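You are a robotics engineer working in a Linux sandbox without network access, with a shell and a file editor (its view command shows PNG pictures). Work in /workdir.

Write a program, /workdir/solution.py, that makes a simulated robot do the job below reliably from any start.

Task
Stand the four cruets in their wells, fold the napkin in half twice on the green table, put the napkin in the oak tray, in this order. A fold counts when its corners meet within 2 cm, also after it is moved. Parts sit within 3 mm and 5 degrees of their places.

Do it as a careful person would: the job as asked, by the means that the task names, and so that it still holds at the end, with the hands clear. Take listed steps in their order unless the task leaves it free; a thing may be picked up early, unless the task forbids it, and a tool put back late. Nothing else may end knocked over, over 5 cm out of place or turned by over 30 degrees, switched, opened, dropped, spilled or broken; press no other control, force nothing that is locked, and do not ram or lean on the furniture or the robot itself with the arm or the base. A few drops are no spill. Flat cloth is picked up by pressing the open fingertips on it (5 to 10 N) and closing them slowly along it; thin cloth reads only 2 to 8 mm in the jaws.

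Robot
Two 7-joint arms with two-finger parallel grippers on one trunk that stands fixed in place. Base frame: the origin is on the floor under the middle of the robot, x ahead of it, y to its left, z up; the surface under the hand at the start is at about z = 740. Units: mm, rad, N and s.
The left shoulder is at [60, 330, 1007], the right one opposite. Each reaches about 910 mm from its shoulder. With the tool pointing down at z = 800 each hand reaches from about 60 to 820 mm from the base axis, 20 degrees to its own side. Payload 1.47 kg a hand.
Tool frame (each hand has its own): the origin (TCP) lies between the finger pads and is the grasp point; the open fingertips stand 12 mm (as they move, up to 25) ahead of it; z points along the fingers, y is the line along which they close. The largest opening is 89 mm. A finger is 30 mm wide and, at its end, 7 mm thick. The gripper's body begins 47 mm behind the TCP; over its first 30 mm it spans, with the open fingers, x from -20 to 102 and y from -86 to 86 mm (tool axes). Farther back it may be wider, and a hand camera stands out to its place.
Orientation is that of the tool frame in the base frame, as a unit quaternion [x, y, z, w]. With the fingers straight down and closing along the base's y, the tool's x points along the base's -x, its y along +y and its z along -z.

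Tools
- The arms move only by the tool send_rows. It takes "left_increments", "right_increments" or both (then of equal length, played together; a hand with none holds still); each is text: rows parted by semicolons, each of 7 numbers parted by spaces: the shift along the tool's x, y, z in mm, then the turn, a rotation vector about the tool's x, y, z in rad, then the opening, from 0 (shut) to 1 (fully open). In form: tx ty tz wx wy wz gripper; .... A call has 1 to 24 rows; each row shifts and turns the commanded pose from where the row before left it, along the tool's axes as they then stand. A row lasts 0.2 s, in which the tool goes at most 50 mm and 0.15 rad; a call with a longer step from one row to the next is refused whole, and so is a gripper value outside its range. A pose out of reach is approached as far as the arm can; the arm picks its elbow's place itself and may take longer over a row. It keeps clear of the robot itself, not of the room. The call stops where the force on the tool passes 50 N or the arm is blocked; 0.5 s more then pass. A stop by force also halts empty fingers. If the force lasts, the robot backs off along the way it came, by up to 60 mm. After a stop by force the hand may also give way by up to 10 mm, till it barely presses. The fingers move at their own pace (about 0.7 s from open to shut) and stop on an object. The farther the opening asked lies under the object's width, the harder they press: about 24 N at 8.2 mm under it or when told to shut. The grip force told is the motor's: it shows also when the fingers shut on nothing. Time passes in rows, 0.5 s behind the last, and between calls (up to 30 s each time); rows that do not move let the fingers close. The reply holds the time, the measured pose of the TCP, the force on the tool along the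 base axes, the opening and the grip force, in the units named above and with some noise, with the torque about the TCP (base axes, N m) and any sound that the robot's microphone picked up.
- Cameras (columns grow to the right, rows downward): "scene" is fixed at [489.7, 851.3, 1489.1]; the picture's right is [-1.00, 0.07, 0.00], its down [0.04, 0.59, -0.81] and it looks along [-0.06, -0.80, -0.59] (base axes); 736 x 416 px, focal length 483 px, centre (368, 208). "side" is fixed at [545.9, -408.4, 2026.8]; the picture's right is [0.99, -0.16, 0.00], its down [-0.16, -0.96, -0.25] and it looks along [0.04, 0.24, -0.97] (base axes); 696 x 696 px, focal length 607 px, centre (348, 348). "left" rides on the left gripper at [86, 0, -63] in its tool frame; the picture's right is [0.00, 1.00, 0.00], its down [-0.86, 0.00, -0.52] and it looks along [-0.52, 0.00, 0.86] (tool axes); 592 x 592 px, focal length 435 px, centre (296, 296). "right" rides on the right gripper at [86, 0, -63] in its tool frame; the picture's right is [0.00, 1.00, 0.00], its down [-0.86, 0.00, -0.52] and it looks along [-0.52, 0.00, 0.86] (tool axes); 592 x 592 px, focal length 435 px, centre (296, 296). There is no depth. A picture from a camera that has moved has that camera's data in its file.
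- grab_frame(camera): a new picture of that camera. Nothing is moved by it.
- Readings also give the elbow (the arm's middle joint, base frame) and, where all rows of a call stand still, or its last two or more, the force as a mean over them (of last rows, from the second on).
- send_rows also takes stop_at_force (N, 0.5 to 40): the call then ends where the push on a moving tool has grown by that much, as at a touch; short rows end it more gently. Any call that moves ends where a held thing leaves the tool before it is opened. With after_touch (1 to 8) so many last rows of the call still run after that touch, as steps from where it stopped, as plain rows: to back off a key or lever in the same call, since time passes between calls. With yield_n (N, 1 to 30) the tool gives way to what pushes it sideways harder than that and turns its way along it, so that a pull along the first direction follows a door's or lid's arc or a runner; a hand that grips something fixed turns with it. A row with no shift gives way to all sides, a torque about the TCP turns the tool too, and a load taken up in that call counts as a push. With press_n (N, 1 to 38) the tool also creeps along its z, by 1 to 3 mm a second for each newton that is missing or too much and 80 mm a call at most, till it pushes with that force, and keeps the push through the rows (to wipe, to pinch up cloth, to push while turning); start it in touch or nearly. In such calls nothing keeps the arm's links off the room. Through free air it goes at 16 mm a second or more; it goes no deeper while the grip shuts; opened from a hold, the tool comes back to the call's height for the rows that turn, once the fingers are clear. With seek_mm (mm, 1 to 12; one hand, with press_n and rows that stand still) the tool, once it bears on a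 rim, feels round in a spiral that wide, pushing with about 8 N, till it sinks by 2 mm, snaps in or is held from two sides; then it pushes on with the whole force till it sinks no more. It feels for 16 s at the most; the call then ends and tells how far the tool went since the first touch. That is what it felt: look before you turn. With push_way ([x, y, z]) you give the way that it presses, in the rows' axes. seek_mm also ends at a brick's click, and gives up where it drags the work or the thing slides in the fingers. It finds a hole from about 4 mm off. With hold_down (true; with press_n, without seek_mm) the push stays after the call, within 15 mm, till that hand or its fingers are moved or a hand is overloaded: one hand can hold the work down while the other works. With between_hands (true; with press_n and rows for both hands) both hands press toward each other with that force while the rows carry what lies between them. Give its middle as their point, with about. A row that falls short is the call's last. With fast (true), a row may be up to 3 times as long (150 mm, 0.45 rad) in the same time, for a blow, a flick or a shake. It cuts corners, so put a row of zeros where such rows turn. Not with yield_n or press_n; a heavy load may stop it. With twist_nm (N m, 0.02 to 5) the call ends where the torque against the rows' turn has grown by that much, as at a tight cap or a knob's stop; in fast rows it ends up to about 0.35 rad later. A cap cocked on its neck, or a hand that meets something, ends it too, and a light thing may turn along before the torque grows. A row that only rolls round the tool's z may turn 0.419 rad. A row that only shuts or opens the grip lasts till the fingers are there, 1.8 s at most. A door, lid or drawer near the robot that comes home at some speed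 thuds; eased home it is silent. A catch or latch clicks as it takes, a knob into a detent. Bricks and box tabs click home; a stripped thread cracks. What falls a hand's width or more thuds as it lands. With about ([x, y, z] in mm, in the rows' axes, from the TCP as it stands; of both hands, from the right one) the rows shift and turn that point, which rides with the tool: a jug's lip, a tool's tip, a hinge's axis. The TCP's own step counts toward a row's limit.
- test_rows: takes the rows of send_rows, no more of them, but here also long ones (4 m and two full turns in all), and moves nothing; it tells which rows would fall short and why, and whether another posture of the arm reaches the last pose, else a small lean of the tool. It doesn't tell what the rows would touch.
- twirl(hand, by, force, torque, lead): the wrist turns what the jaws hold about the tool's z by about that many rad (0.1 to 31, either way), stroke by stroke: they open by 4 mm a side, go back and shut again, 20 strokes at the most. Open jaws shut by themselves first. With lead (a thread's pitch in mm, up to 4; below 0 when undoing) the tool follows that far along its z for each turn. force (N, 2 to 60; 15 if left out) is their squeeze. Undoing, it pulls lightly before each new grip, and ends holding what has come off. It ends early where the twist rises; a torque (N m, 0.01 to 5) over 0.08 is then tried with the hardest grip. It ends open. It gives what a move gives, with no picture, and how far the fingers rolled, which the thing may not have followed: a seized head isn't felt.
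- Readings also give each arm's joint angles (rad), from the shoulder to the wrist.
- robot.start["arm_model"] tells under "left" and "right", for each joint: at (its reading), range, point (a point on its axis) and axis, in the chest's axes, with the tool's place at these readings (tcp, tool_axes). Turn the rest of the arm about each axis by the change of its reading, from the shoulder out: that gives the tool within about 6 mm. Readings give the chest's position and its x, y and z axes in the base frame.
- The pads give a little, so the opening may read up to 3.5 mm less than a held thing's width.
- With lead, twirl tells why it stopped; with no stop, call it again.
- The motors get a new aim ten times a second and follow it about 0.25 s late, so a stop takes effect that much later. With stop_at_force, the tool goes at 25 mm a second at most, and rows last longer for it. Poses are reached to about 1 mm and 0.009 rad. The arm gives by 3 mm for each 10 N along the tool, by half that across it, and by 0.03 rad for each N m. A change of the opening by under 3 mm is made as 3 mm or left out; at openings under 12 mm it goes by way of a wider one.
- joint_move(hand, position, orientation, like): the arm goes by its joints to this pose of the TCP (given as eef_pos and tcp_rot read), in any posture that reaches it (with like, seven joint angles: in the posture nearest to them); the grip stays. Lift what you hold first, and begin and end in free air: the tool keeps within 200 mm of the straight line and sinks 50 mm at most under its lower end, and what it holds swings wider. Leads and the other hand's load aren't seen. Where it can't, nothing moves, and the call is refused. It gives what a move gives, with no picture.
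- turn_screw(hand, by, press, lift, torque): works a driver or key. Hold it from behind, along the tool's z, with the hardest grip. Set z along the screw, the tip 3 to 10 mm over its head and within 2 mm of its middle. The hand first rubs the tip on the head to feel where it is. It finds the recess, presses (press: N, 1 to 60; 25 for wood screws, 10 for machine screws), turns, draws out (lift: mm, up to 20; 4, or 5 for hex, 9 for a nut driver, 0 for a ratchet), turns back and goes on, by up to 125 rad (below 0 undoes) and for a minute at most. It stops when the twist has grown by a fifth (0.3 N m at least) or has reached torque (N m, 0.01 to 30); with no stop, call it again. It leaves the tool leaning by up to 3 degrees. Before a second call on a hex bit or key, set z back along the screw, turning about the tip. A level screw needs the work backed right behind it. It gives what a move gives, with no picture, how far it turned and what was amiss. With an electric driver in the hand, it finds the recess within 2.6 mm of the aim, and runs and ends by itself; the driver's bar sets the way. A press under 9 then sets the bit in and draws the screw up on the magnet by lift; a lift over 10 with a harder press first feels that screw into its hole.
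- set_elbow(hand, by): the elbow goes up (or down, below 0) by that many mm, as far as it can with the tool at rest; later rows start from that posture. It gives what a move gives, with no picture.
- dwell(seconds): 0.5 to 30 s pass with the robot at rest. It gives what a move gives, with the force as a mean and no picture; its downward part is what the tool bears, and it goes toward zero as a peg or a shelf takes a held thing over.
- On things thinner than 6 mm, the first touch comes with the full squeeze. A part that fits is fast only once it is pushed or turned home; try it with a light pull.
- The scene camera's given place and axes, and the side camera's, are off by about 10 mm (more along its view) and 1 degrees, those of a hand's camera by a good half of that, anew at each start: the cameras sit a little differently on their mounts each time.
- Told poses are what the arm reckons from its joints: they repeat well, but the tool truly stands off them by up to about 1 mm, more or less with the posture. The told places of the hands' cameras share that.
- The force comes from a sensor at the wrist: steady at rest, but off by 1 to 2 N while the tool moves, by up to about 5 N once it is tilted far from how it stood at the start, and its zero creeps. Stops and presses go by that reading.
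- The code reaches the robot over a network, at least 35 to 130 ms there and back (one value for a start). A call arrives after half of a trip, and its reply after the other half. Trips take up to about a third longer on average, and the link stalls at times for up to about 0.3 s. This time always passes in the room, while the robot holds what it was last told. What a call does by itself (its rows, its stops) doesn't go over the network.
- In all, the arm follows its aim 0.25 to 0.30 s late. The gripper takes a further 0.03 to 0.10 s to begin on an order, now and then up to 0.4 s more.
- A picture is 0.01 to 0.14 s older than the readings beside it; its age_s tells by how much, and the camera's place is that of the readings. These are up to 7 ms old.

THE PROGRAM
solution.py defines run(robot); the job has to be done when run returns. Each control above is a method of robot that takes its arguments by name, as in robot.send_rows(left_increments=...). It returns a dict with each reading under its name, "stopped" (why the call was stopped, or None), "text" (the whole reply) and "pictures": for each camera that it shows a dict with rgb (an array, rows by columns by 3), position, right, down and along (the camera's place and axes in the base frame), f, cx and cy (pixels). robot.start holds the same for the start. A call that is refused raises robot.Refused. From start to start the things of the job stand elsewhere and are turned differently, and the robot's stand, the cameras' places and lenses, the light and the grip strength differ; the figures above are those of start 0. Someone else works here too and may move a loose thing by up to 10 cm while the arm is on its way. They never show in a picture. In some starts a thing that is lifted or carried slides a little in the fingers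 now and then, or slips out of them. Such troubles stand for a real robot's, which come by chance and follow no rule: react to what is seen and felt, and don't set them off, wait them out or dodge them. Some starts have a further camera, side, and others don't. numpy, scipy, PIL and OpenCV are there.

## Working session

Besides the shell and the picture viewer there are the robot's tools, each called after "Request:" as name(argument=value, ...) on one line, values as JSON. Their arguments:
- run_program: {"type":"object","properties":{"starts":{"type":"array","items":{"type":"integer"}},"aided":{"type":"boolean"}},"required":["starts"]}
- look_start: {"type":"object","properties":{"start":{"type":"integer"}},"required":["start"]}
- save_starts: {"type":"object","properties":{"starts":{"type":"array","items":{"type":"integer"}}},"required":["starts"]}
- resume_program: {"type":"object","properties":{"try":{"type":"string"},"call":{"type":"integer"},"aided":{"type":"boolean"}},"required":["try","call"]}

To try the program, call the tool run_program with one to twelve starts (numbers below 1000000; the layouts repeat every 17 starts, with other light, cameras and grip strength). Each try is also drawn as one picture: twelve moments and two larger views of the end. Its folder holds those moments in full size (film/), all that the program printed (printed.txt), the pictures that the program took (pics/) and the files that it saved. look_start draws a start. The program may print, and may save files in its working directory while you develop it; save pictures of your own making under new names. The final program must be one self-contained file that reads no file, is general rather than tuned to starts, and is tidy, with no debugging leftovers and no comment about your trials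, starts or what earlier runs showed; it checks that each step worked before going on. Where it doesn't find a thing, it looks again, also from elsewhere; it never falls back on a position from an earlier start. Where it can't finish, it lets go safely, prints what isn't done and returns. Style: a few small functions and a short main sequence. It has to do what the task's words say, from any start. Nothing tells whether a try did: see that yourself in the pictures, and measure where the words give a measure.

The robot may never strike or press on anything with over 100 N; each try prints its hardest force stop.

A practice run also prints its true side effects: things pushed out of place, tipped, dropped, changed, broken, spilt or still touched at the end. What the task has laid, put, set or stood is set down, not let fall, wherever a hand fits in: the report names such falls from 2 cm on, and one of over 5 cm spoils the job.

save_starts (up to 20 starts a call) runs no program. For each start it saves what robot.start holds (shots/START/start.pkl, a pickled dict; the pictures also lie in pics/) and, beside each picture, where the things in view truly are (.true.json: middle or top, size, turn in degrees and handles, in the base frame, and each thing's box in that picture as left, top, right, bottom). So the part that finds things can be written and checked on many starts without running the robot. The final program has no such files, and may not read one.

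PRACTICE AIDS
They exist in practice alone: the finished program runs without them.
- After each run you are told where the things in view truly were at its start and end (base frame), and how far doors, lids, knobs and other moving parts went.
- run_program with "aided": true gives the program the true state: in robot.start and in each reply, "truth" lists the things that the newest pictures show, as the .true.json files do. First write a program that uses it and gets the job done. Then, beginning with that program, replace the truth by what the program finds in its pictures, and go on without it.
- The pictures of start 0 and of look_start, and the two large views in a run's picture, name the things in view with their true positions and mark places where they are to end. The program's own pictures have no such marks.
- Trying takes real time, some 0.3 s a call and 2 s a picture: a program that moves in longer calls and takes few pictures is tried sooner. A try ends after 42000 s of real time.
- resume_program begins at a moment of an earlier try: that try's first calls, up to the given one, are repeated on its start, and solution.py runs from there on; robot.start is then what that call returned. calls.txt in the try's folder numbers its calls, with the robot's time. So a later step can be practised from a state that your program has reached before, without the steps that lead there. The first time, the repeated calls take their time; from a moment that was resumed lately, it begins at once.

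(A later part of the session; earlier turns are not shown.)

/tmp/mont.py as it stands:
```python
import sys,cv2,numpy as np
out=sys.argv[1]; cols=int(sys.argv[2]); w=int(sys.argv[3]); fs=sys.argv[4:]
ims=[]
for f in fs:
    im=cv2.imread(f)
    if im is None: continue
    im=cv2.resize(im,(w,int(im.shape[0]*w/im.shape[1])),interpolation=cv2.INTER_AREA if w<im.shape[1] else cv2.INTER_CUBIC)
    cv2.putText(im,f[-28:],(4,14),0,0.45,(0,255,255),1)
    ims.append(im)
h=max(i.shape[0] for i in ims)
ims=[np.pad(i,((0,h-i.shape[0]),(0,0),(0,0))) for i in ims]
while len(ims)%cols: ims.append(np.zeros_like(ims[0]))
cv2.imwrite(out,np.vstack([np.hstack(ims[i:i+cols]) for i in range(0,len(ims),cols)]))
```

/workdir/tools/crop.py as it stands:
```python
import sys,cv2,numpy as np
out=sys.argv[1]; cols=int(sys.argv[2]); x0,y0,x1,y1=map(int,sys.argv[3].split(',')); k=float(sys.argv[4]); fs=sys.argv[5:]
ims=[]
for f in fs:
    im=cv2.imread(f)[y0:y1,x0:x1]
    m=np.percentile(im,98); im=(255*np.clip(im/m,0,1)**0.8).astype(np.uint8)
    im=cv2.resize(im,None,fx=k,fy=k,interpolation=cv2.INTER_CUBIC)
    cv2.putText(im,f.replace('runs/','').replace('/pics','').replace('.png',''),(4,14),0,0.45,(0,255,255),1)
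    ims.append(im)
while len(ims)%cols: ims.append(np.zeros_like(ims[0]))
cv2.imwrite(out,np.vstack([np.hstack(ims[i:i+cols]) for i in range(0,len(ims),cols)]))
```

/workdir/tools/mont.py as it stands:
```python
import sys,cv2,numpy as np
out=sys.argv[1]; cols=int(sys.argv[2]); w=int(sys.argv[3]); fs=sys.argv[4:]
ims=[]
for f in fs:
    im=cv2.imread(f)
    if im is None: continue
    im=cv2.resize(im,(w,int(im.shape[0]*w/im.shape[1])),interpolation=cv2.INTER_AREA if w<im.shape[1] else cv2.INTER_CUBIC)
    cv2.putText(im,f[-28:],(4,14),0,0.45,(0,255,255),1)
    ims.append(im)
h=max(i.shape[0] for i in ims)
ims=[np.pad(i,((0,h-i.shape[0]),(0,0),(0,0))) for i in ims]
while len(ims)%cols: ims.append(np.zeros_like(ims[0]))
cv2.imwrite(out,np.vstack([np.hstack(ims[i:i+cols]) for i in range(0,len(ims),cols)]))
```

Request:
run_program(starts=[348,366,388,393,416,434,456,461,484,502,524,529], aided=true)

```text
start 348: the program ran to its end; ended at 82 s after 33 calls; force stops 0; side effects: none; picture: runs/008_start348/film.png
truly, at the start (base frame, mm): salt shaker middle [315.0, 330.0, 771.0], turned -113.0 degrees; pepper shaker middle [484.0, 406.0, 773.0], turned 5.0 degrees; vinegar cruet middle [437.0, 273.0, 785.0], turned 61.0 degrees; oil cruet middle [549.0, 380.0, 785.0], turned -164.0 degrees; napkin middle [428.0, 4.0, 741.0], its own corners [[613.0, -146.0, 741.0], [577.0, 188.0, 741.0], [243.0, 152.0, 741.0], [275.0, -177.0, 741.0]], 100% lying open; green table top [595.0, -33.0, 740.0], turned 90.0 degrees; oak tray top [374.0, -330.0, 748.0], turned 90.0 degrees; oak tray middle [410.0, -330.0, 752.0], turned -90.0 degrees; tray leaflet middle [802.0, -276.0, 873.0], turned -79.0 degrees
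truly, at the end (base frame, mm): salt shaker middle [315.0, 330.0, 771.0], turned -113.0 degrees; pepper shaker middle [484.0, 406.0, 773.0], turned 5.0 degrees; vinegar cruet middle [437.0, 273.0, 785.0], turned 61.0 degrees; oil cruet middle [549.0, 380.0, 785.0], turned -164.0 degrees; napkin middle [517.0, 47.0, 747.0], its own corners [[545.0, 117.0, 741.0], [503.0, 164.0, 741.0], [420.0, 121.0, 741.0], [422.0, 107.0, 741.0]], 30% lying open; green table top [595.0, -33.0, 740.0], turned 90.0 degrees; oak tray top [374.0, -330.0, 748.0], turned 90.0 degrees; oak tray middle [410.0, -330.0, 752.0], turned -90.0 degrees; tray leaflet middle [802.0, -276.0, 873.0], turned -79.0 degrees

start 366: the program ran to its end; ended at 71 s after 33 calls; force stops 0; side effects: none; picture: runs/008_start366/film.png
truly, at the start (base frame, mm): salt shaker middle [593.0, 268.0, 771.0], turned 111.0 degrees; pepper shaker middle [343.0, 316.0, 773.0], turned -168.0 degrees; vinegar cruet middle [490.0, 387.0, 785.0], turned 0.0 degrees; oil cruet middle [766.0, 340.0, 785.0], turned -51.0 degrees; napkin middle [447.0, 63.0, 741.0], its own corners [[642.0, -75.0, 741.0], [583.0, 256.0, 741.0], [254.0, 198.0, 741.0], [307.0, -129.0, 741.0]], 100% lying open; green table top [645.0, -33.0, 740.0], turned 90.0 degrees; oak tray top [424.0, -330.0, 748.0], turned 90.0 degrees; oak tray middle [460.0, -330.0, 752.0], turned -90.0 degrees
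truly, at the end (base frame, mm): salt shaker middle [593.0, 268.0, 771.0], turned 111.0 degrees; pepper shaker middle [343.0, 316.0, 773.0], turned -168.0 degrees; vinegar cruet middle [490.0, 387.0, 785.0], turned 0.0 degrees; oil cruet middle [766.0, 340.0, 785.0], turned -51.0 degrees; napkin middle [516.0, 41.0, 747.0], its own corners [[502.0, 128.0, 741.0], [517.0, 153.0, 741.0], [418.0, 119.0, 741.0], [418.0, 95.0, 741.0]], 30% lying open; green table top [645.0, -33.0, 740.0], turned 90.0 degrees; oak tray top [424.0, -330.0, 748.0], turned 90.0 degrees; oak tray middle [460.0, -330.0, 752.0], turned -90.0 degrees; tray leaflet middle [850.0, -193.0, 873.0], turned -98.0 degrees

start 388: the program ran to its end; ended at 85 s after 47 calls; force stops 0; side effects: none; picture: runs/008_start388/film.png
truly, at the start (base frame, mm): salt shaker middle [550.0, 281.0, 771.0], turned -129.0 degrees; pepper shaker middle [653.0, 342.0, 773.0], turned 91.0 degrees; vinegar cruet middle [408.0, 330.0, 785.0], turned 123.0 degrees; oil cruet middle [737.0, 279.0, 785.0], turned -90.0 degrees; napkin middle [521.0, 6.0, 741.0], its own corners [[701.0, -150.0, 741.0], [675.0, 186.0, 741.0], [341.0, 160.0, 741.0], [363.0, -171.0, 741.0]], 100% lying open; green table top [695.0, -33.0, 740.0], turned 90.0 degrees; oak tray top [474.0, -330.0, 748.0], turned 90.0 degrees; oak tray middle [510.0, -330.0, 752.0], turned -90.0 degrees
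truly, at the end (base frame, mm): salt shaker middle [550.0, 281.0, 771.0], turned -129.0 degrees; pepper shaker middle [653.0, 342.0, 773.0], turned 91.0 degrees; vinegar cruet middle [408.0, 330.0, 785.0], turned 123.0 degrees; oil cruet middle [737.0, 279.0, 785.0], turned -90.0 degrees; napkin middle [471.0, -323.0, 750.0], its own corners [[396.0, -238.0, 749.0], [395.0, -238.0, 750.0], [392.0, -239.0, 751.0], [394.0, -243.0, 749.0]], 26% lying open; green table top [695.0, -33.0, 740.0], turned 90.0 degrees; oak tray top [474.0, -330.0, 748.0], turned 90.0 degrees; oak tray middle [510.0, -330.0, 752.0], turned -90.0 degrees; tray leaflet middle [840.0, -302.0, 873.0], turned -93.0 degrees

start 393: the program ran to its end; ended at 72 s after 33 calls; force stops 0; side effects: none; picture: runs/008_start393/film.png
truly, at the start (base frame, mm): salt shaker middle [296.0, 328.0, 771.0], turned -48.0 degrees; pepper shaker middle [296.0, 390.0, 773.0], turned -177.0 degrees; vinegar cruet middle [480.0, 376.0, 785.0], turned 64.0 degrees; oil cruet middle [706.0, 302.0, 785.0], turned 84.0 degrees; napkin middle [445.0, 82.0, 741.0], its own corners [[636.0, -60.0, 741.0], [586.0, 273.0, 741.0], [254.0, 222.0, 741.0], [300.0, -105.0, 741.0]], 100% lying open; green table top [595.0, 17.0, 740.0], turned 90.0 degrees; oak tray top [374.0, -280.0, 748.0], turned 90.0 degrees; oak tray middle [410.0, -280.0, 752.0], turned -90.0 degrees; tray leaflet middle [816.0, -183.0, 873.0], turned -99.0 degrees
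truly, at the end (base frame, mm): salt shaker middle [296.0, 328.0, 771.0], turned -48.0 degrees; pepper shaker middle [296.0, 390.0, 773.0], turned -177.0 degrees; vinegar cruet middle [480.0, 376.0, 785.0], turned 64.0 degrees; oil cruet middle [706.0, 302.0, 785.0], turned 84.0 degrees; napkin middle [516.0, 48.0, 747.0], its own corners [[537.0, 120.0, 741.0], [502.0, 164.0, 741.0], [418.0, 121.0, 741.0], [422.0, 114.0, 741.0]], 30% lying open; green table top [595.0, 17.0, 740.0], turned 90.0 degrees; oak tray top [374.0, -280.0, 748.0], turned 90.0 degrees; oak tray middle [410.0, -280.0, 752.0], turned -90.0 degrees; tray leaflet middle [816.0, -183.0, 873.0], turned -99.0 degrees

start 416: the program ran to its end; ended at 74 s after 33 calls; force stops 0; side effects: none; picture: runs/008_start416/film.png
truly, at the start (base frame, mm): salt shaker middle [315.0, 330.0, 771.0], turned -113.0 degrees; pepper shaker middle [484.0, 406.0, 773.0], turned 5.0 degrees; vinegar cruet middle [437.0, 273.0, 785.0], turned 61.0 degrees; oil cruet middle [549.0, 380.0, 785.0], turned -164.0 degrees; napkin middle [428.0, 4.0, 741.0], its own corners [[613.0, -146.0, 741.0], [577.0, 188.0, 741.0], [243.0, 152.0, 741.0], [275.0, -177.0, 741.0]], 100% lying open; green table top [595.0, -33.0, 740.0], turned 90.0 degrees; oak tray top [374.0, -330.0, 748.0], turned 90.0 degrees; oak tray middle [410.0, -330.0, 752.0], turned -90.0 degrees
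truly, at the end (base frame, mm): salt shaker middle [315.0, 330.0, 771.0], turned -113.0 degrees; pepper shaker middle [484.0, 406.0, 773.0], turned 5.0 degrees; vinegar cruet middle [437.0, 273.0, 785.0], turned 61.0 degrees; oil cruet middle [549.0, 380.0, 785.0], turned -164.0 degrees; napkin middle [513.0, 45.0, 746.0], its own corners [[490.0, 136.0, 741.0], [507.0, 165.0, 741.0], [417.0, 121.0, 741.0], [409.0, 95.0, 741.0]], 30% lying open; green table top [595.0, -33.0, 740.0], turned 90.0 degrees; oak tray top [374.0, -330.0, 748.0], turned 90.0 degrees; oak tray middle [410.0, -330.0, 752.0], turned -90.0 degrees; tray leaflet middle [802.0, -276.0, 873.0], turned -79.0 degrees

start 434: the program ran to its end; ended at 74 s after 33 calls; force stops 0; side effects: none; picture: runs/008_start434/film.png
truly, at the start (base frame, mm): salt shaker middle [593.0, 268.0, 771.0], turned 111.0 degrees; pepper shaker middle [343.0, 316.0, 773.0], turned -168.0 degrees; vinegar cruet middle [490.0, 387.0, 785.0], turned 0.0 degrees; oil cruet middle [766.0, 340.0, 785.0], turned -51.0 degrees; napkin middle [447.0, 63.0, 741.0], its own corners [[642.0, -75.0, 741.0], [583.0, 256.0, 741.0], [254.0, 198.0, 741.0], [307.0, -129.0, 741.0]], 100% lying open; green table top [645.0, -33.0, 740.0], turned 90.0 degrees; oak tray top [424.0, -330.0, 748.0], turned 90.0 degrees; oak tray middle [460.0, -330.0, 752.0], turned -90.0 degrees; tray leaflet middle [850.0, -193.0, 873.0], turned -98.0 degrees
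truly, at the end (base frame, mm): salt shaker middle [593.0, 268.0, 771.0], turned 111.0 degrees; pepper shaker middle [343.0, 316.0, 773.0], turned -168.0 degrees; vinegar cruet middle [490.0, 387.0, 785.0], turned 0.0 degrees; oil cruet middle [766.0, 340.0, 785.0], turned -51.0 degrees; napkin middle [513.0, 49.0, 746.0], its own corners [[520.0, 106.0, 741.0], [493.0, 164.0, 741.0], [415.0, 120.0, 742.0], [426.0, 118.0, 741.0]], 29% lying open; green table top [645.0, -33.0, 740.0], turned 90.0 degrees; oak tray top [424.0, -330.0, 748.0], turned 90.0 degrees; oak tray middle [460.0, -330.0, 752.0], turned -90.0 degrees; tray leaflet middle [850.0, -193.0, 873.0], turned -98.0 degrees

start 456: the program ran to its end; ended at 74 s after 33 calls; force stops 0; side effects: none; picture: runs/008_start456/film.png
truly, at the start (base frame, mm): salt shaker middle [550.0, 281.0, 771.0], turned -129.0 degrees; pepper shaker middle [653.0, 342.0, 773.0], turned 91.0 degrees; vinegar cruet middle [408.0, 330.0, 785.0], turned 124.0 degrees; oil cruet middle [737.0, 279.0, 785.0], turned -90.0 degrees; napkin middle [521.0, 6.0, 741.0], its own corners [[701.0, -150.0, 741.0], [675.0, 186.0, 741.0], [341.0, 160.0, 741.0], [363.0, -170.0, 741.0]], 100% lying open; green table top [695.0, -33.0, 740.0], turned 90.0 degrees; oak tray top [474.0, -330.0, 748.0], turned 90.0 degrees; oak tray middle [510.0, -330.0, 752.0], turned -90.0 degrees
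truly, at the end (base frame, mm): salt shaker middle [550.0, 281.0, 771.0], turned -129.0 degrees; pepper shaker middle [653.0, 342.0, 773.0], turned 91.0 degrees; vinegar cruet middle [408.0, 330.0, 785.0], turned 124.0 degrees; oil cruet middle [737.0, 279.0, 785.0], turned -90.0 degrees; napkin middle [518.0, 48.0, 747.0], its own corners [[502.0, 122.0, 741.0], [510.0, 160.0, 741.0], [420.0, 123.0, 741.0], [424.0, 111.0, 741.0]], 28% lying open; green table top [695.0, -33.0, 740.0], turned 90.0 degrees; oak tray top [474.0, -330.0, 748.0], turned 90.0 degrees; oak tray middle [510.0, -330.0, 752.0], turned -90.0 degrees

start 461: the program ran to its end; ended at 81 s after 33 calls; force stops 0; side effects: none; picture: runs/008_start461/film.png
truly, at the start (base frame, mm): salt shaker middle [296.0, 328.0, 771.0], turned -48.0 degrees; pepper shaker middle [296.0, 390.0, 773.0], turned -177.0 degrees; vinegar cruet middle [480.0, 376.0, 785.0], turned 64.0 degrees; oil cruet middle [706.0, 302.0, 785.0], turned 84.0 degrees; napkin middle [445.0, 82.0, 741.0], its own corners [[636.0, -60.0, 741.0], [586.0, 273.0, 741.0], [254.0, 222.0, 741.0], [300.0, -105.0, 741.0]], 100% lying open; green table top [595.0, 17.0, 740.0], turned 90.0 degrees; oak tray top [374.0, -280.0, 748.0], turned 90.0 degrees; oak tray middle [410.0, -280.0, 752.0], turned -90.0 degrees; tray leaflet middle [816.0, -183.0, 873.0], turned -99.0 degrees
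truly, at the end (base frame, mm): salt shaker middle [296.0, 328.0, 771.0], turned -48.0 degrees; pepper shaker middle [296.0, 390.0, 773.0], turned -177.0 degrees; vinegar cruet middle [480.0, 376.0, 785.0], turned 64.0 degrees; oil cruet middle [706.0, 302.0, 785.0], turned 84.0 degrees; napkin middle [519.0, 50.0, 747.0], its own corners [[552.0, 125.0, 745.0], [504.0, 165.0, 741.0], [419.0, 121.0, 742.0], [427.0, 118.0, 741.0]], 31% lying open; green table top [595.0, 17.0, 740.0], turned 90.0 degrees; oak tray top [374.0, -280.0, 748.0], turned 90.0 degrees; oak tray middle [410.0, -280.0, 752.0], turned -90.0 degrees; tray leaflet middle [816.0, -183.0, 873.0], turned -99.0 degrees

start 484: the program ran to its end; ended at 72 s after 33 calls; force stops 0; side effects: none; picture: runs/008_start484/film.png
truly, at the start (base frame, mm): salt shaker middle [315.0, 330.0, 771.0], turned -113.0 degrees; pepper shaker middle [484.0, 406.0, 773.0], turned 5.0 degrees; vinegar cruet middle [437.0, 273.0, 785.0], turned 61.0 degrees; oil cruet middle [549.0, 379.0, 785.0], turned -164.0 degrees; napkin middle [428.0, 4.0, 741.0], its own corners [[613.0, -146.0, 741.0], [577.0, 188.0, 741.0], [243.0, 152.0, 741.0], [275.0, -177.0, 741.0]], 100% lying open; green table top [595.0, -33.0, 740.0], turned 90.0 degrees; oak tray top [374.0, -330.0, 748.0], turned 90.0 degrees; oak tray middle [410.0, -330.0, 752.0], turned -90.0 degrees; tray leaflet middle [802.0, -276.0, 873.0], turned -79.0 degrees
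truly, at the end (base frame, mm): salt shaker middle [315.0, 330.0, 771.0], turned -113.0 degrees; pepper shaker middle [484.0, 406.0, 773.0], turned 5.0 degrees; vinegar cruet middle [437.0, 273.0, 785.0], turned 61.0 degrees; oil cruet middle [549.0, 379.0, 785.0], turned -164.0 degrees; napkin middle [516.0, 48.0, 748.0], its own corners [[491.0, 133.0, 741.0], [520.0, 159.0, 749.0], [414.0, 117.0, 741.0], [422.0, 112.0, 741.0]], 30% lying open; green table top [595.0, -33.0, 740.0], turned 90.0 degrees; oak tray top [374.0, -330.0, 748.0], turned 90.0 degrees; oak tray middle [410.0, -330.0, 752.0], turned -90.0 degrees; tray leaflet middle [802.0, -276.0, 873.0], turned -79.0 degrees

start 502: the program ran to its end; ended at 91 s after 48 calls; force stops 0; side effects: none; picture: runs/008_start502/film.png
truly, at the start (base frame, mm): salt shaker middle [593.0, 268.0, 771.0], turned 111.0 degrees; pepper shaker middle [343.0, 316.0, 773.0], turned -168.0 degrees; vinegar cruet middle [490.0, 387.0, 785.0], turned 0.0 degrees; oil cruet middle [766.0, 340.0, 785.0], turned -51.0 degrees; napkin middle [447.0, 63.0, 741.0], its own corners [[642.0, -75.0, 741.0], [583.0, 256.0, 741.0], [254.0, 198.0, 741.0], [307.0, -129.0, 741.0]], 100% lying open; green table top [645.0, -33.0, 740.0], turned 90.0 degrees; oak tray top [424.0, -330.0, 748.0], turned 90.0 degrees; oak tray middle [460.0, -330.0, 752.0], turned -90.0 degrees; tray leaflet middle [850.0, -193.0, 873.0], turned -98.0 degrees
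truly, at the end (base frame, mm): salt shaker middle [593.0, 268.0, 771.0], turned 111.0 degrees; pepper shaker middle [343.0, 316.0, 773.0], turned -168.0 degrees; vinegar cruet middle [490.0, 387.0, 785.0], turned 0.0 degrees; oil cruet middle [766.0, 340.0, 785.0], turned -51.0 degrees; napkin middle [427.0, -334.0, 752.0], its own corners [[353.0, -247.0, 749.0], [351.0, -246.0, 750.0], [338.0, -265.0, 749.0], [340.0, -268.0, 749.0]], 27% lying open; green table top [645.0, -33.0, 740.0], turned 90.0 degrees; oak tray top [424.0, -330.0, 748.0], turned 90.0 degrees; oak tray middle [460.0, -330.0, 752.0], turned -90.0 degrees; tray leaflet middle [850.0, -193.0, 873.0], turned -98.0 degrees

start 524: the program ran to its end; ended at 90 s after 48 calls; force stops 0; side effects: none; picture: runs/008_start524/film.png
truly, at the start (base frame, mm): salt shaker middle [550.0, 281.0, 771.0], turned -129.0 degrees; pepper shaker middle [653.0, 342.0, 773.0], turned 91.0 degrees; vinegar cruet middle [408.0, 330.0, 785.0], turned 124.0 degrees; oil cruet middle [737.0, 279.0, 785.0], turned -90.0 degrees; napkin middle [521.0, 6.0, 741.0], its own corners [[701.0, -150.0, 741.0], [675.0, 186.0, 741.0], [341.0, 160.0, 741.0], [363.0, -170.0, 741.0]], 100% lying open; green table top [695.0, -33.0, 740.0], turned 90.0 degrees; oak tray top [474.0, -330.0, 748.0], turned 90.0 degrees; oak tray middle [510.0, -330.0, 752.0], turned -90.0 degrees
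truly, at the end (base frame, mm): salt shaker middle [550.0, 281.0, 771.0], turned -129.0 degrees; pepper shaker middle [653.0, 342.0, 773.0], turned 91.0 degrees; vinegar cruet middle [408.0, 330.0, 785.0], turned 124.0 degrees; oil cruet middle [737.0, 279.0, 785.0], turned -90.0 degrees; napkin middle [483.0, -319.0, 752.0], its own corners [[427.0, -218.0, 760.0], [427.0, -218.0, 764.0], [386.0, -260.0, 749.0], [410.0, -238.0, 749.0]], 29% lying open; green table top [695.0, -33.0, 740.0], turned 90.0 degrees; oak tray top [474.0, -330.0, 748.0], turned 90.0 degrees; oak tray middle [510.0, -330.0, 752.0], turned -90.0 degrees; tray leaflet middle [841.0, -302.0, 873.0], turned -93.0 degrees

start 529: the program ran to its end; ended at 74 s after 34 calls; force stops 0; side effects: none; picture: runs/008_start529/film.png
truly, at the start (base frame, mm): salt shaker middle [296.0, 328.0, 771.0], turned -48.0 degrees; pepper shaker middle [296.0, 390.0, 773.0], turned -177.0 degrees; vinegar cruet middle [480.0, 376.0, 785.0], turned 64.0 degrees; oil cruet middle [706.0, 302.0, 785.0], turned 84.0 degrees; napkin middle [445.0, 82.0, 741.0], its own corners [[636.0, -60.0, 741.0], [586.0, 272.0, 741.0], [254.0, 222.0, 741.0], [300.0, -106.0, 741.0]], 100% lying open; green table top [595.0, 17.0, 740.0], turned 90.0 degrees; oak tray top [374.0, -280.0, 748.0], turned 90.0 degrees; oak tray middle [410.0, -280.0, 752.0], turned -90.0 degrees; tray leaflet middle [816.0, -183.0, 873.0], turned -99.0 degrees
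truly, at the end (base frame, mm): salt shaker middle [296.0, 328.0, 771.0], turned -48.0 degrees; pepper shaker middle [296.0, 390.0, 773.0], turned -177.0 degrees; vinegar cruet middle [480.0, 376.0, 785.0], turned 64.0 degrees; oil cruet middle [706.0, 302.0, 785.0], turned 84.0 degrees; napkin middle [516.0, 49.0, 746.0], its own corners [[540.0, 127.0, 741.0], [502.0, 166.0, 741.0], [417.0, 123.0, 741.0], [426.0, 113.0, 741.0]], 30% lying open; green table top [595.0, 17.0, 740.0], turned 90.0 degrees; oak tray top [374.0, -280.0, 748.0], turned 90.0 degrees; oak tray middle [410.0, -280.0, 752.0], turned -90.0 degrees; tray leaflet middle [816.0, -183.0, 873.0], turned -99.0 degrees
```

```bash
cd /workdir; for d in runs/008_*; do echo "== $d $(head -1 $d/log.txt)"; grep -E "RES|  #" $d/log.txt | cut -c1-150; grep -E "^closed" $d/log.txt | awk '{for(i=1;i<=NF;i++) if($i=="gap") printf "%s %s/%s  ",$2,$(i+1),$(i+2)} END{print ""}'; done; grep -E "NAP (pinched2|up2|fold)" runs/008_start348/log.txt runs/008_start388/log.txt| cut -c1-200; ls runs/008_start348/pics/*.png
```

```text
== runs/008_start348 {'w2': 140, 'op2': 44, 'lean2': 0, 'd3': 36, 'out3': 20, 'lean1': 25}
RES1 pairs R 2 L 2 all 339
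RES2 pairs R 123 L 93 all 125
left 2.0/28.2  right 2.0/28.0  left 4.3/6.0  right 2.0/27.7  
== runs/008_start366 {'w2': 128, 'op2': 50, 'lean2': 0, 'd3': 36, 'out3': 26, 'lean1': 25}
RES1 pairs R 2 L 3 all 340
RES2 pairs R 90 L 105 all 115
left 2.0/28.0  right 2.0/28.0  left 5.3/3.3  right 2.0/27.6  
== runs/008_start388 {'w2': 140, 'op2': 56, 'lean2': 0, 'd3': 30, 'out3': 20, 'lean1': 25}
RES1 pairs R 1 L 1 all 339
RES2 pairs R 17 L 6 all 17
RES3 pairs R 5 L 3 all 5 [-79.8  90.5 749.8]
left 2.3/4.0  right 2.3/2.6  left 2.8/27.6  right 5.3/5.1  right 5.3/5.8  
== runs/008_start393 {'w2': 128, 'op2': 44, 'lean2': 10, 'd3': 30, 'out3': 26, 'lean1': 25}
RES1 pairs R 1 L 3 all 336
RES2 pairs R 115 L 94 all 119
left 2.0/27.5  right 2.0/28.5  left 4.4/4.1  right 2.0/28.3  
== runs/008_start416 {'w2': 140, 'op2': 50, 'lean2': 10, 'd3': 42, 'out3': 20, 'lean1': 25}
RES1 pairs R 4 L 2 all 341
RES2 pairs R 91 L 100 all 120
left 2.0/28.4  right 2.0/27.7  left 2.7/27.8  right 2.0/28.1  
== runs/008_start434 {'w2': 128, 'op2': 56, 'lean2': 10, 'd3': 42, 'out3': 26, 'lean1': 25}
RES1 pairs R 4 L 3 all 342
RES2 pairs R 95 L 90 all 106
left 1.9/25.8  right 1.9/26.3  left 5.1/4.2  right 5.1/2.3  
== runs/008_start456 {'w2': 140, 'op2': 44, 'lean2': 18, 'd3': 36, 'out3': 20, 'lean1': 0}
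RES1 pairs R 4 L 6 all 339
RES2 pairs R 79 L 97 all 99
left 1.9/28.1  right 1.9/28.0  left 2.9/27.8  right 2.4/4.6  
== runs/008_start461 {'w2': 128, 'op2': 50, 'lean2': 18, 'd3': 36, 'out3': 26, 'lean1': 0}
RES1 pairs R 5 L 2 all 335
RES2 pairs R 125 L 96 all 133
left 2.4/2.7  right 1.9/27.7  left 4.8/3.4  right 1.9/27.6  
== runs/008_start484 {'w2': 140, 'op2': 56, 'lean2': 18, 'd3': 30, 'out3': 20, 'lean1': 0}
RES1 pairs R 3 L 10 all 338
RES2 pairs R 72 L 114 all 114
left 1.9/28.0  right 2.4/4.0  left 2.4/27.4  right 1.9/28.2  
== runs/008_start502 {'w2': 128, 'op2': 44, 'lean2': 0, 'd3': 30, 'out3': 26, 'lean1': 0}
RES1 pairs R 4 L 6 all 339
RES2 pairs R 32 L 10 all 38
RES3 pairs R 25 L 23 all 25 [-78.5  73.5 749.2]
left 2.0/27.9  right 2.0/27.7  left 2.8/4.4  right 2.8/5.7  right 2.4/28.0  
== runs/008_start524 {'w2': 140, 'op2': 50, 'lean2': 0, 'd3': 42, 'out3': 20, 'lean1': 0}
RES1 pairs R 4 L 5 all 339
RES2 pairs R 28 L 22 all 28
RES3 pairs R 28 L 61 all 61 [-61.5  96.5 755.5]
left 2.0/27.6  right 2.3/5.2  left 4.0/8.0  right 2.6/5.4  right 12.9/25.8  
== runs/008_start529 {'w2': 128, 'op2': 56, 'lean2': 0, 'd3': 42, 'out3': 26, 'lean1': 0}
RES1 pairs R 3 L 7 all 337
RES2 pairs R 115 L 95 all 123
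left 1.9/24.8  right 2.6/3.4  left 4.8/3.5  right 1.9/24.8  
runs/008_start348/log.txt:NAP fold1 call 13 t 36.8 real 375 [[421, -162, 741], [421, 177, 741], [419, 177, 742], [420, -160, 741]] top 744.0 open 0.53 {}
runs/008_start348/log.txt:NAP pinched2 call 22 t 61.6 real 600 [[424, -149, 741], [428, 166, 741], [421, 159, 741], [419, -140, 742]] top 761.0 open 0.47 {}
runs/008_start348/log.txt:NAP up2 call 25 t 64.5 real 625 [[506, -30, 741], [479, 45, 741], [420, 18, 760], [420, 2, 763]] top 929.0 open 0.09 {}
runs/008_start348/log.txt:NAP fold2 call 33 t 82.0 real 715 [[545, 117, 741], [503, 164, 741], [420, 121, 741], [422, 107, 741]] top 774.0 open 0.3 {}
runs/008_start388/log.txt:NAP fold1 call 13 t 28.1 real 321 [[420, -165, 741], [418, 174, 741], [417, 174, 742], [419, -164, 741]] top 743.0 open 0.52 {}
runs/008_start388/log.txt:NAP pinched2 call 22 t 47.5 real 524 [[417, -144, 741], [423, 156, 741], [422, 156, 742], [416, -142, 741]] top 760.0 open 0.46 {}
runs/008_start388/log.txt:NAP up2 call 25 t 50.2 real 554 [[420, 5, 757], [421, 6, 757], [418, 9, 762], [417, 0, 764]] top 930.0 open 0.05 {}
runs/008_start388/log.txt:NAP fold2 call 33 t 67.0 real 660 [[424, 125, 741], [423, 126, 742], [418, 123, 742], [417, 110, 741]] top 755.0 open 0.26 {}
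runs/008_start348/pics/000_left.png
runs/008_start348/pics/000_right.png
runs/008_start348/pics/000_scene.png
runs/008_start348/pics/000_side.png
runs/008_start348/pics/018_right.png
runs/008_start348/pics/028_right.png
runs/008_start348/pics/029_left.png
runs/008_start348/pics/031_right.png
runs/008_start348/pics/032_scene.png
runs/008_start348/pics/042_right.png
```

```bash
cd /workdir; python tools/crop.py v/a.png 4 96,150,496,592 1.1 runs/008_start{348,388,416,502}/pics/028_right.png runs/008_start{348,388,416,502}/pics/029_left.png; for s in 348 366 388 393 416 434 456 461 484 502 524 529; do grep -E "NAP pinched2" runs/008_start$s/log.txt | cut -c1-200; done
```

```text
NAP pinched2 call 22 t 61.6 real 600 [[424, -149, 741], [428, 166, 741], [421, 159, 741], [419, -140, 742]] top 761.0 open 0.47 {}
NAP pinched2 call 22 t 52.7 real 569 [[424, -149, 741], [431, 166, 741], [425, 159, 741], [418, -140, 742]] top 761.0 open 0.47 {}
NAP pinched2 call 22 t 47.5 real 524 [[417, -144, 741], [423, 156, 741], [422, 156, 742], [416, -142, 741]] top 760.0 open 0.46 {}
NAP pinched2 call 22 t 53.5 real 549 [[422, -148, 741], [430, 168, 741], [421, 159, 741], [416, -139, 742]] top 761.0 open 0.48 {}
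NAP pinched2 call 22 t 54.5 real 553 [[422, -150, 741], [428, 164, 741], [425, 160, 741], [415, -138, 741]] top 761.0 open 0.46 {}
NAP pinched2 call 22 t 51.3 real 542 [[416, -139, 741], [429, 160, 741], [427, 159, 741], [414, -135, 741]] top 762.0 open 0.45 {}
NAP pinched2 call 23 t 56.6 real 542 [[420, -143, 741], [428, 159, 741], [422, 157, 741], [417, -141, 741]] top 761.0 open 0.46 {}
NAP pinched2 call 23 t 61.0 real 602 [[428, -150, 741], [427, 166, 741], [420, 159, 741], [418, -139, 741]] top 761.0 open 0.48 {}
NAP pinched2 call 23 t 51.2 real 505 [[430, -148, 741], [446, 170, 741], [430, 159, 741], [422, -140, 741]] top 765.0 open 0.46 {}
NAP pinched2 call 23 t 52.8 real 540 [[415, -139, 741], [426, 161, 741], [423, 158, 741], [413, -137, 741]] top 758.0 open 0.46 {}
NAP pinched2 call 23 t 51.1 real 539 [[416, -139, 741], [430, 160, 741], [425, 159, 741], [415, -138, 741]] top 762.0 open 0.47 {}
NAP pinched2 call 23 t 53.7 real 551 [[423, -147, 741], [437, 168, 741], [426, 160, 741], [416, -138, 741]] top 762.0 open 0.46 {}[ WARN:0@0.056] global loadsave.cpp:275 findDecoder imread_('runs/008_start388/pics/028_right.png'): can't open/read file: check file path/integrity
Traceback (most recent call last):
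  File "/workdir/tools/crop.py", line 5, in <module>
    im=cv2.imread(f)[y0:y1,x0:x1]
       ~~~~~~~~~~~~~^^^^^^^^^^^^^
TypeError: 'NoneType' object is not subscriptable
```

View /workdir/v/a.png

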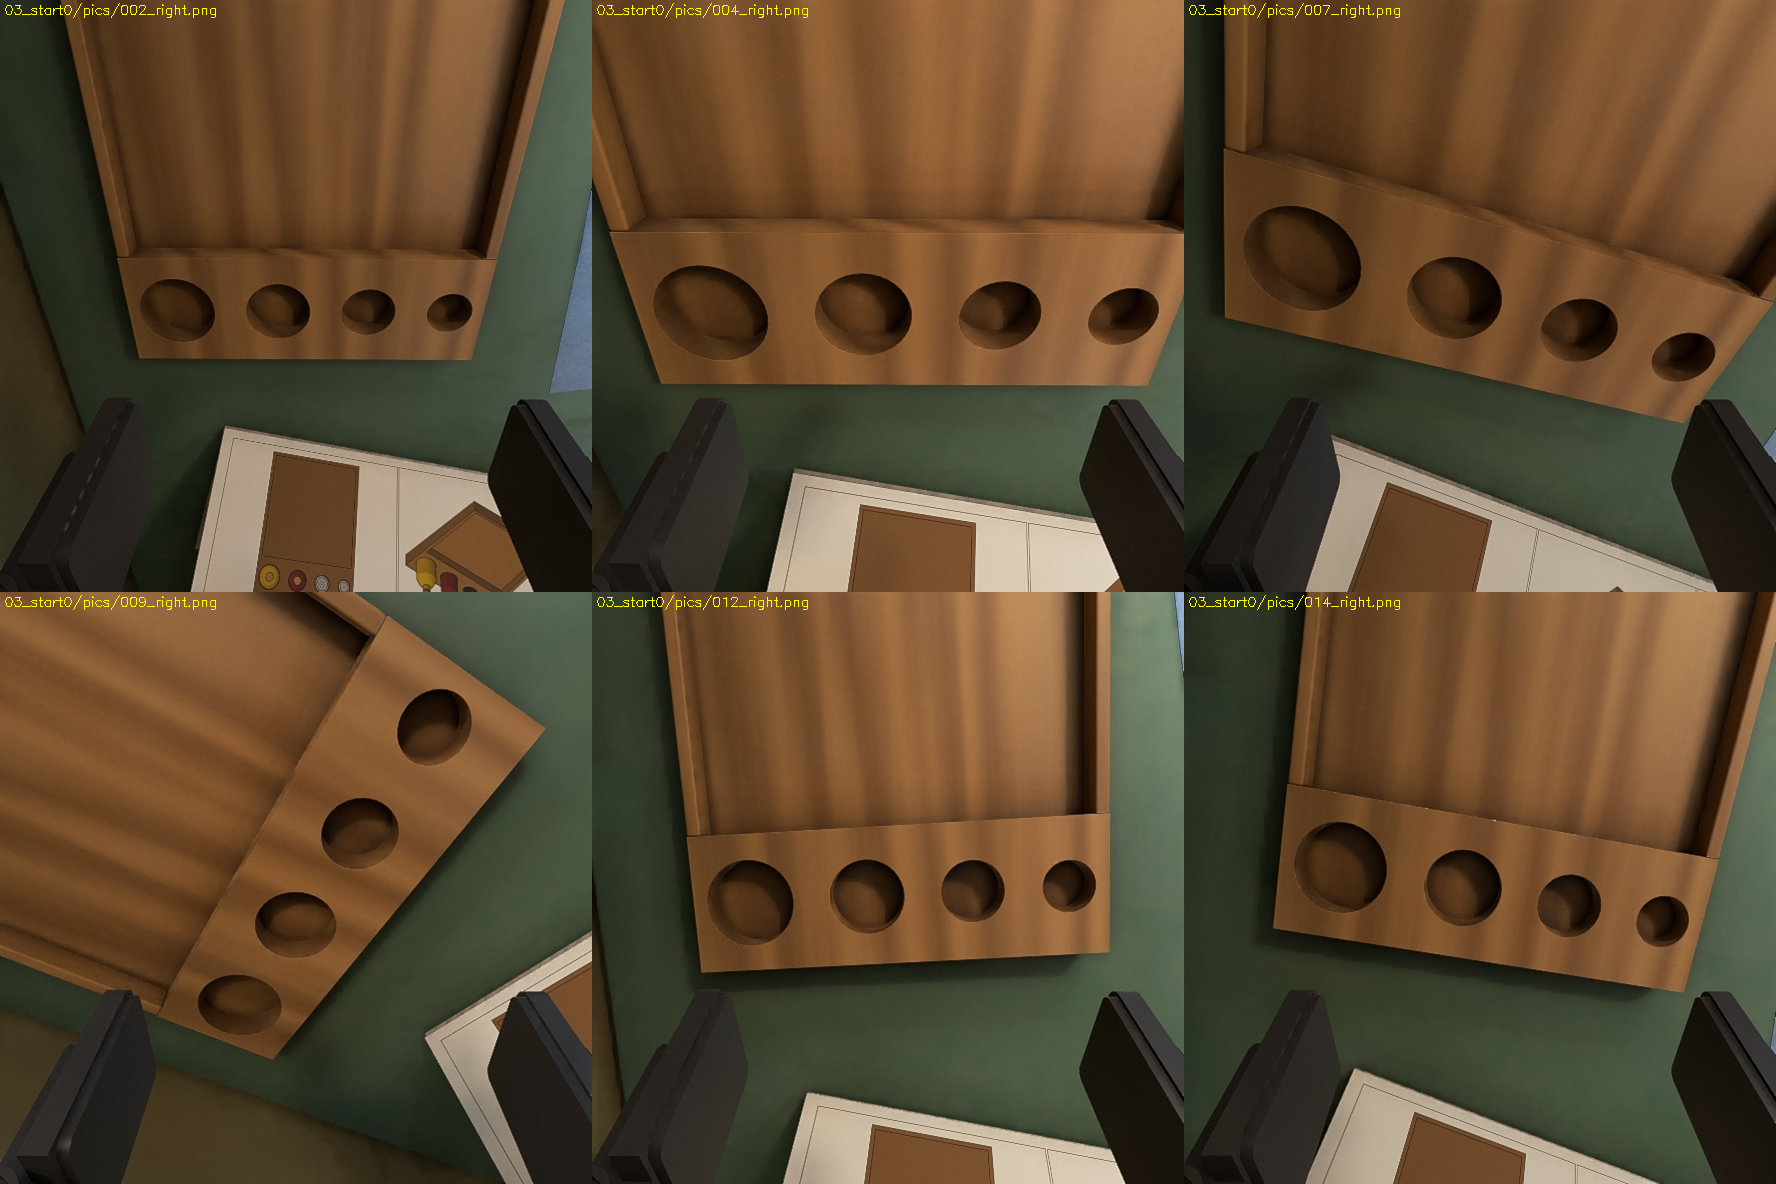

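```bash
cd /workdir; cat > tools/nth.sh <<'E'
#!/bin/bash
# nth.sh cam n dirs...
c=$1; n=$2; shift 2
for d in "$@"; do ls $d/pics/*_$c.png | sed -n "$((n+1))p"; done
E
chmod +x tools/nth.sh; D="runs/008_start348 runs/008_start388 runs/008_start434 runs/008_start502"; python tools/crop.py v/a.png 4 116,200,476,592 0.95 $(tools/nth.sh right 2 $D) $(tools/nth.sh left 1 $D) && echo ok
```

```text
ok
```

View /workdir/v/a.png

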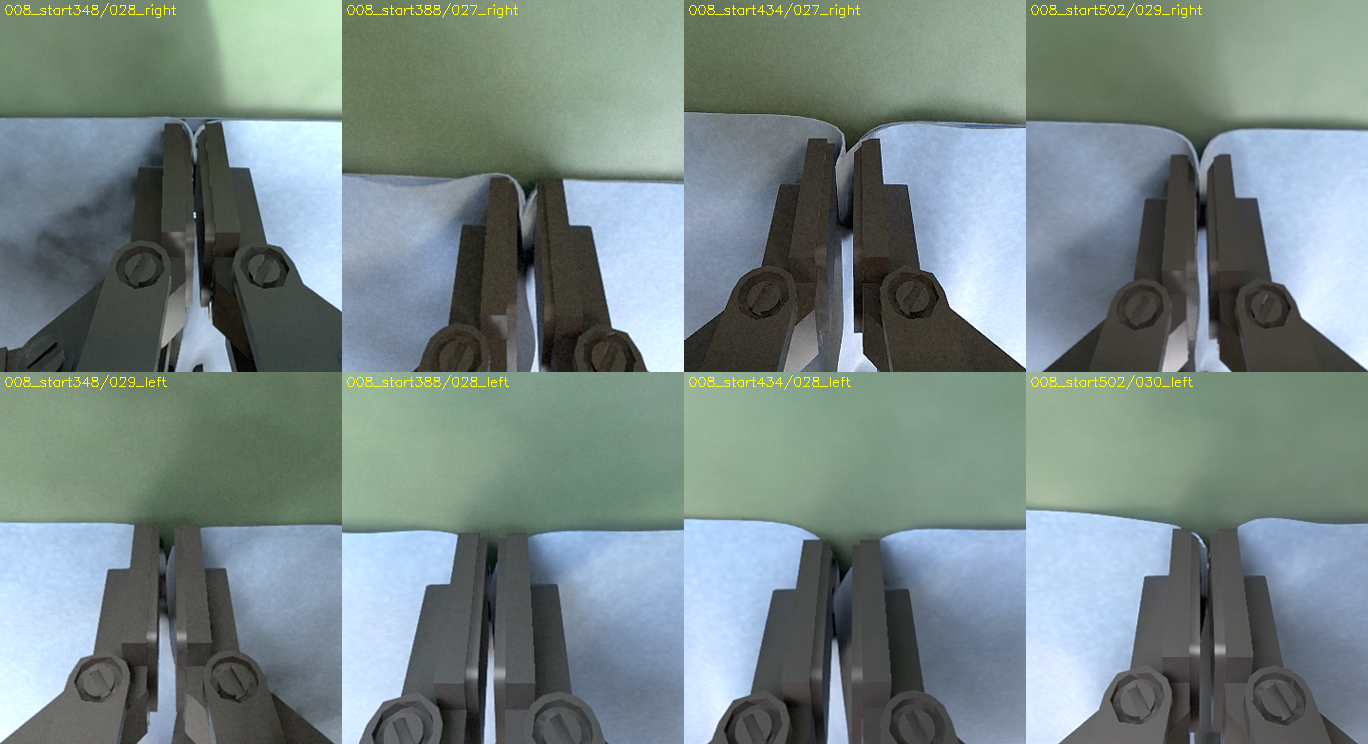

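```bash
cd /workdir; for s in 434 388 502 524; do echo == $s; grep -E "^(pressed|closed|up|start|laid|drag)" runs/008_start$s/log.txt | sed -E 's/ elb.*//' | sed -n '9,26p' | cut -c1-120 | grep -v left; done; sed -n 1,60p runs/008_start388/calls.txt | cut -c1-110 | sed -n '18,28p'
```

```text
== 434
pressed right call 19 t 42.0 [440.0, 8.6, 764.4] F [0.0, -1.4, 6.0] gap 56.3 0.8
closed right call 20 t 51.3 [441.0, 9.1, 767.4] F [0.2, 0.2, 6.3] gap 5.1 2.3
up right call 23 t 53.5 [440.4, 7.6, 939.8] F [0.0, -0.2, -0.4] gap 1.9 25.7
start right call 26 t 56.6 [438.9, 205.5, 942.3] F [-0.3, 0.1, 0.1] gap 1.9 25.9
laid right call 27 t 60.7 [438.5, -34.5, 773.5] F [0.1, -0.1, 0.0] gap 1.9 26.0
== 388
pressed right call 19 t 38.1 [431.3, 4.1, 763.3] F [-0.9, -0.4, 3.2] gap 55.9 0.0
closed right call 20 t 47.5 [432.2, 5.5, 766.2] F [-0.1, 0.2, 6.7] gap 5.3 5.1
up right call 23 t 50.2 [432.2, 3.5, 938.6] F [-0.1, -0.2, -0.3] gap 5.3 4.7
start right call 26 t 52.3 [431.7, 205.7, 942.1] F [-0.2, 0.3, -0.2] gap 5.3 5.5
laid right call 27 t 55.6 [429.8, -29.4, 773.6] F [-0.2, 0.3, 1.1] gap 5.5 6.0
pressed right call 36 t 70.4 [503.7, -43.3, 764.8] F [0.1, -0.5, 0.9] gap 49.7 0.0
closed right call 37 t 73.2 [505.7, -18.6, 766.4] F [-0.2, -1.4, 6.3] gap 5.3 5.8
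drag right call 39 t 74.4 [503.4, -28.6, 785.9] F [-0.3, 0.1, -0.1] gap 4.8 5.3
drag right call 40 t 76.4 [474.9, -139.4, 830.4] F [-0.3, -0.1, -0.5] gap 4.8 5.7
drag right call 41 t 78.4 [474.9, -270.7, 829.3] F [-0.1, 0.0, -0.4] gap 4.8 5.4
drag right call 42 t 80.4 [474.7, -391.8, 790.6] F [0.3, -0.3, -0.2] gap 4.8 5.2
== 502
pressed right call 20 t 43.7 [441.5, 9.3, 766.2] F [-0.4, -0.9, 3.8] gap 44.0 0.5
closed right call 21 t 52.8 [442.7, 10.4, 767.1] F [0.7, -0.3, 6.1] gap 2.8 5.7
up right call 24 t 54.8 [442.3, 9.6, 939.5] F [0.8, -0.7, -0.4] gap 2.8 5.6
start right call 27 t 57.0 [439.3, 205.5, 940.1] F [0.8, -0.2, 0.0] gap 2.8 5.7
laid right call 28 t 60.2 [441.2, -29.8, 775.0] F [1.7, 0.0, 0.2] gap 2.8 5.5
pressed right call 37 t 76.0 [498.2, -45.9, 764.5] F [-0.3, -0.5, 2.4] gap 56.0 0.9
closed right call 38 t 78.8 [500.0, -17.9, 767.5] F [0.0, -1.7, 6.0] gap 2.4 28.0
drag right call 40 t 79.9 [497.6, -27.7, 786.6] F [0.2, 0.0, -0.4] gap 2.4 27.5
drag right call 41 t 82.2 [423.6, -139.9, 829.4] F [-0.2, -0.3, -0.7] gap 2.4 27.9
drag right call 42 t 84.2 [424.5, -269.6, 829.8] F [0.1, 0.4, -0.5] gap 2.4 27.6
drag right call 43 t 86.3 [424.7, -392.7, 790.0] F [0.2, 0.0, -0.4] gap 2.4 28.2
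== 524
pressed right call 20 t 41.5 [435.5, 9.0, 764.8] F [-0.7, -0.8, 4.4] gap 50.5 0.1
closed right call 21 t 51.1 [436.3, 9.7, 766.7] F [0.2, 1.3, 6.0] gap 2.6 5.4
up right call 24 t 53.0 [435.9, 10.1, 939.0] F [0.2, 0.3, -0.4] gap 2.6 5.3
start right call 27 t 55.2 [434.0, 204.0, 939.8] F [0.0, 0.3, -0.6] gap 2.6 5.6
laid right call 28 t 58.4 [434.1, -28.2, 775.5] F [0.6, 0.2, 0.3] gap 2.6 4.8
pressed right call 37 t 75.4 [494.8, -42.8, 763.4] F [0.0, -0.6, 1.7] gap 62.0 0.1
closed right call 38 t 78.2 [495.7, -12.5, 767.8] F [0.2, -1.4, 5.2] gap 12.9 25.8
drag right call 40 t 79.4 [494.5, -22.2, 786.3] F [-0.1, 0.2, -0.5] gap 12.9 25.2
drag right call 41 t 81.4 [473.8, -140.5, 829.7] F [0.4, 0.1, -0.1] gap 12.9 25.0
drag right call 42 t 83.4 [473.4, -269.4, 830.2] F [0.0, 0.2, -0.4] gap 12.9 25.1
drag right call 43 t 85.4 [473.3, -392.7, 790.0] F [0.1, -0.1, -0.3] gap 12.9 24.8
18 37.1 s send_rows
19 38.1 s send_rows
20 47.5 s send_rows
21 47.5 s grab_frame
22 47.6 s grab_frame
23 50.2 s send_rows
24 50.2 s grab_frame
25 50.3 s grab_frame
26 52.3 s send_rows
27 55.6 s send_rows
28 57.0 s send_rows
```

```bash
cd /workdir; for s in 388 502 524; do grep -E "NAP (fold1|up2|fold2|pinched3|laid3|tray)|crease" runs/008_start$s/log.txt | sed -E 's/call.*real [0-9]+//' | cut -c1-140; done; D="runs/008_start388 runs/008_start502 runs/008_start524"; python tools/mont.py v/a.png 4 340 $(for d in $D; do tools/nth.sh right 1 $d; tools/nth.sh right 4 $d; tools/nth.sh right 5 $d; tools/nth.sh right 7 $d; done) && echo ok
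```

```text
NAP fold1  [[420, -165, 741], [418, 174, 741], [417, 174, 742], [419, -164, 741]] top 743.0 open 0.52 {}
NAP up2  [[420, 5, 757], [421, 6, 757], [418, 9, 762], [417, 0, 764]] top 930.0 open 0.05 {}
NAP fold2  [[424, 125, 741], [423, 126, 742], [418, 123, 742], [417, 110, 741]] top 755.0 open 0.26 {}
crease -47.942825653107874 len 168.9428256531079
NAP pinched3  [[422, 132, 741], [421, 133, 741], [416, 130, 742], [416, 117, 741]] top 769.0 open 0.25 {}
NAP laid3  [[396, -238, 749], [395, -238, 750], [392, -239, 751], [394, -243, 749]] top 785.0 open 0.24 {}
NAP tray  [[396, -238, 749], [395, -238, 750], [392, -239, 751], [394, -243, 749]] top 763.0 open 0.26 {}
NAP fold1  [[423, -161, 741], [426, 178, 741], [420, 178, 742], [419, -160, 741]] top 755.0 open 0.5 {}
NAP up2  [[420, 25, 761], [428, 23, 762], [421, 30, 768], [413, -10, 776]] top 932.0 open 0.08 {}
NAP fold2  [[422, 114, 741], [420, 121, 741], [413, 114, 742], [406, 86, 741]] top 771.0 open 0.27 {}
crease -47.52664834302966 len 156.27664834302965
NAP pinched3  [[423, 120, 741], [421, 127, 741], [411, 111, 743], [407, 92, 741]] top 776.0 open 0.25 {}
NAP laid3  [[353, -247, 749], [351, -246, 750], [338, -265, 749], [340, -268, 749]] top 795.0 open 0.24 {}
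NAP tray  [[353, -247, 749], [351, -246, 750], [338, -265, 749], [340, -268, 749]] top 780.0 open 0.27 {}
NAP fold1  [[422, -161, 741], [426, 177, 741], [421, 178, 742], [418, -160, 741]] top 755.0 open 0.52 {}
NAP up2  [[419, 19, 760], [421, 20, 762], [414, 29, 768], [413, -5, 773]] top 932.0 open 0.08 {}
NAP fold2  [[419, 118, 741], [416, 120, 741], [402, 103, 742], [407, 93, 741]] top 770.0 open 0.27 {}
crease -53.890683001137056 len 162.39068300113706
NAP pinched3  [[418, 123, 741], [415, 125, 741], [401, 108, 742], [406, 98, 741]] top 773.0 open 0.24 {}
NAP laid3  [[427, -218, 760], [427, -218, 764], [386, -260, 749], [410, -238, 749]] top 783.0 open 0.28 {}
NAP tray  [[427, -218, 760], [427, -218, 764], [386, -260, 749], [410, -238, 749]] top 772.0 open 0.29 {}
ok
```

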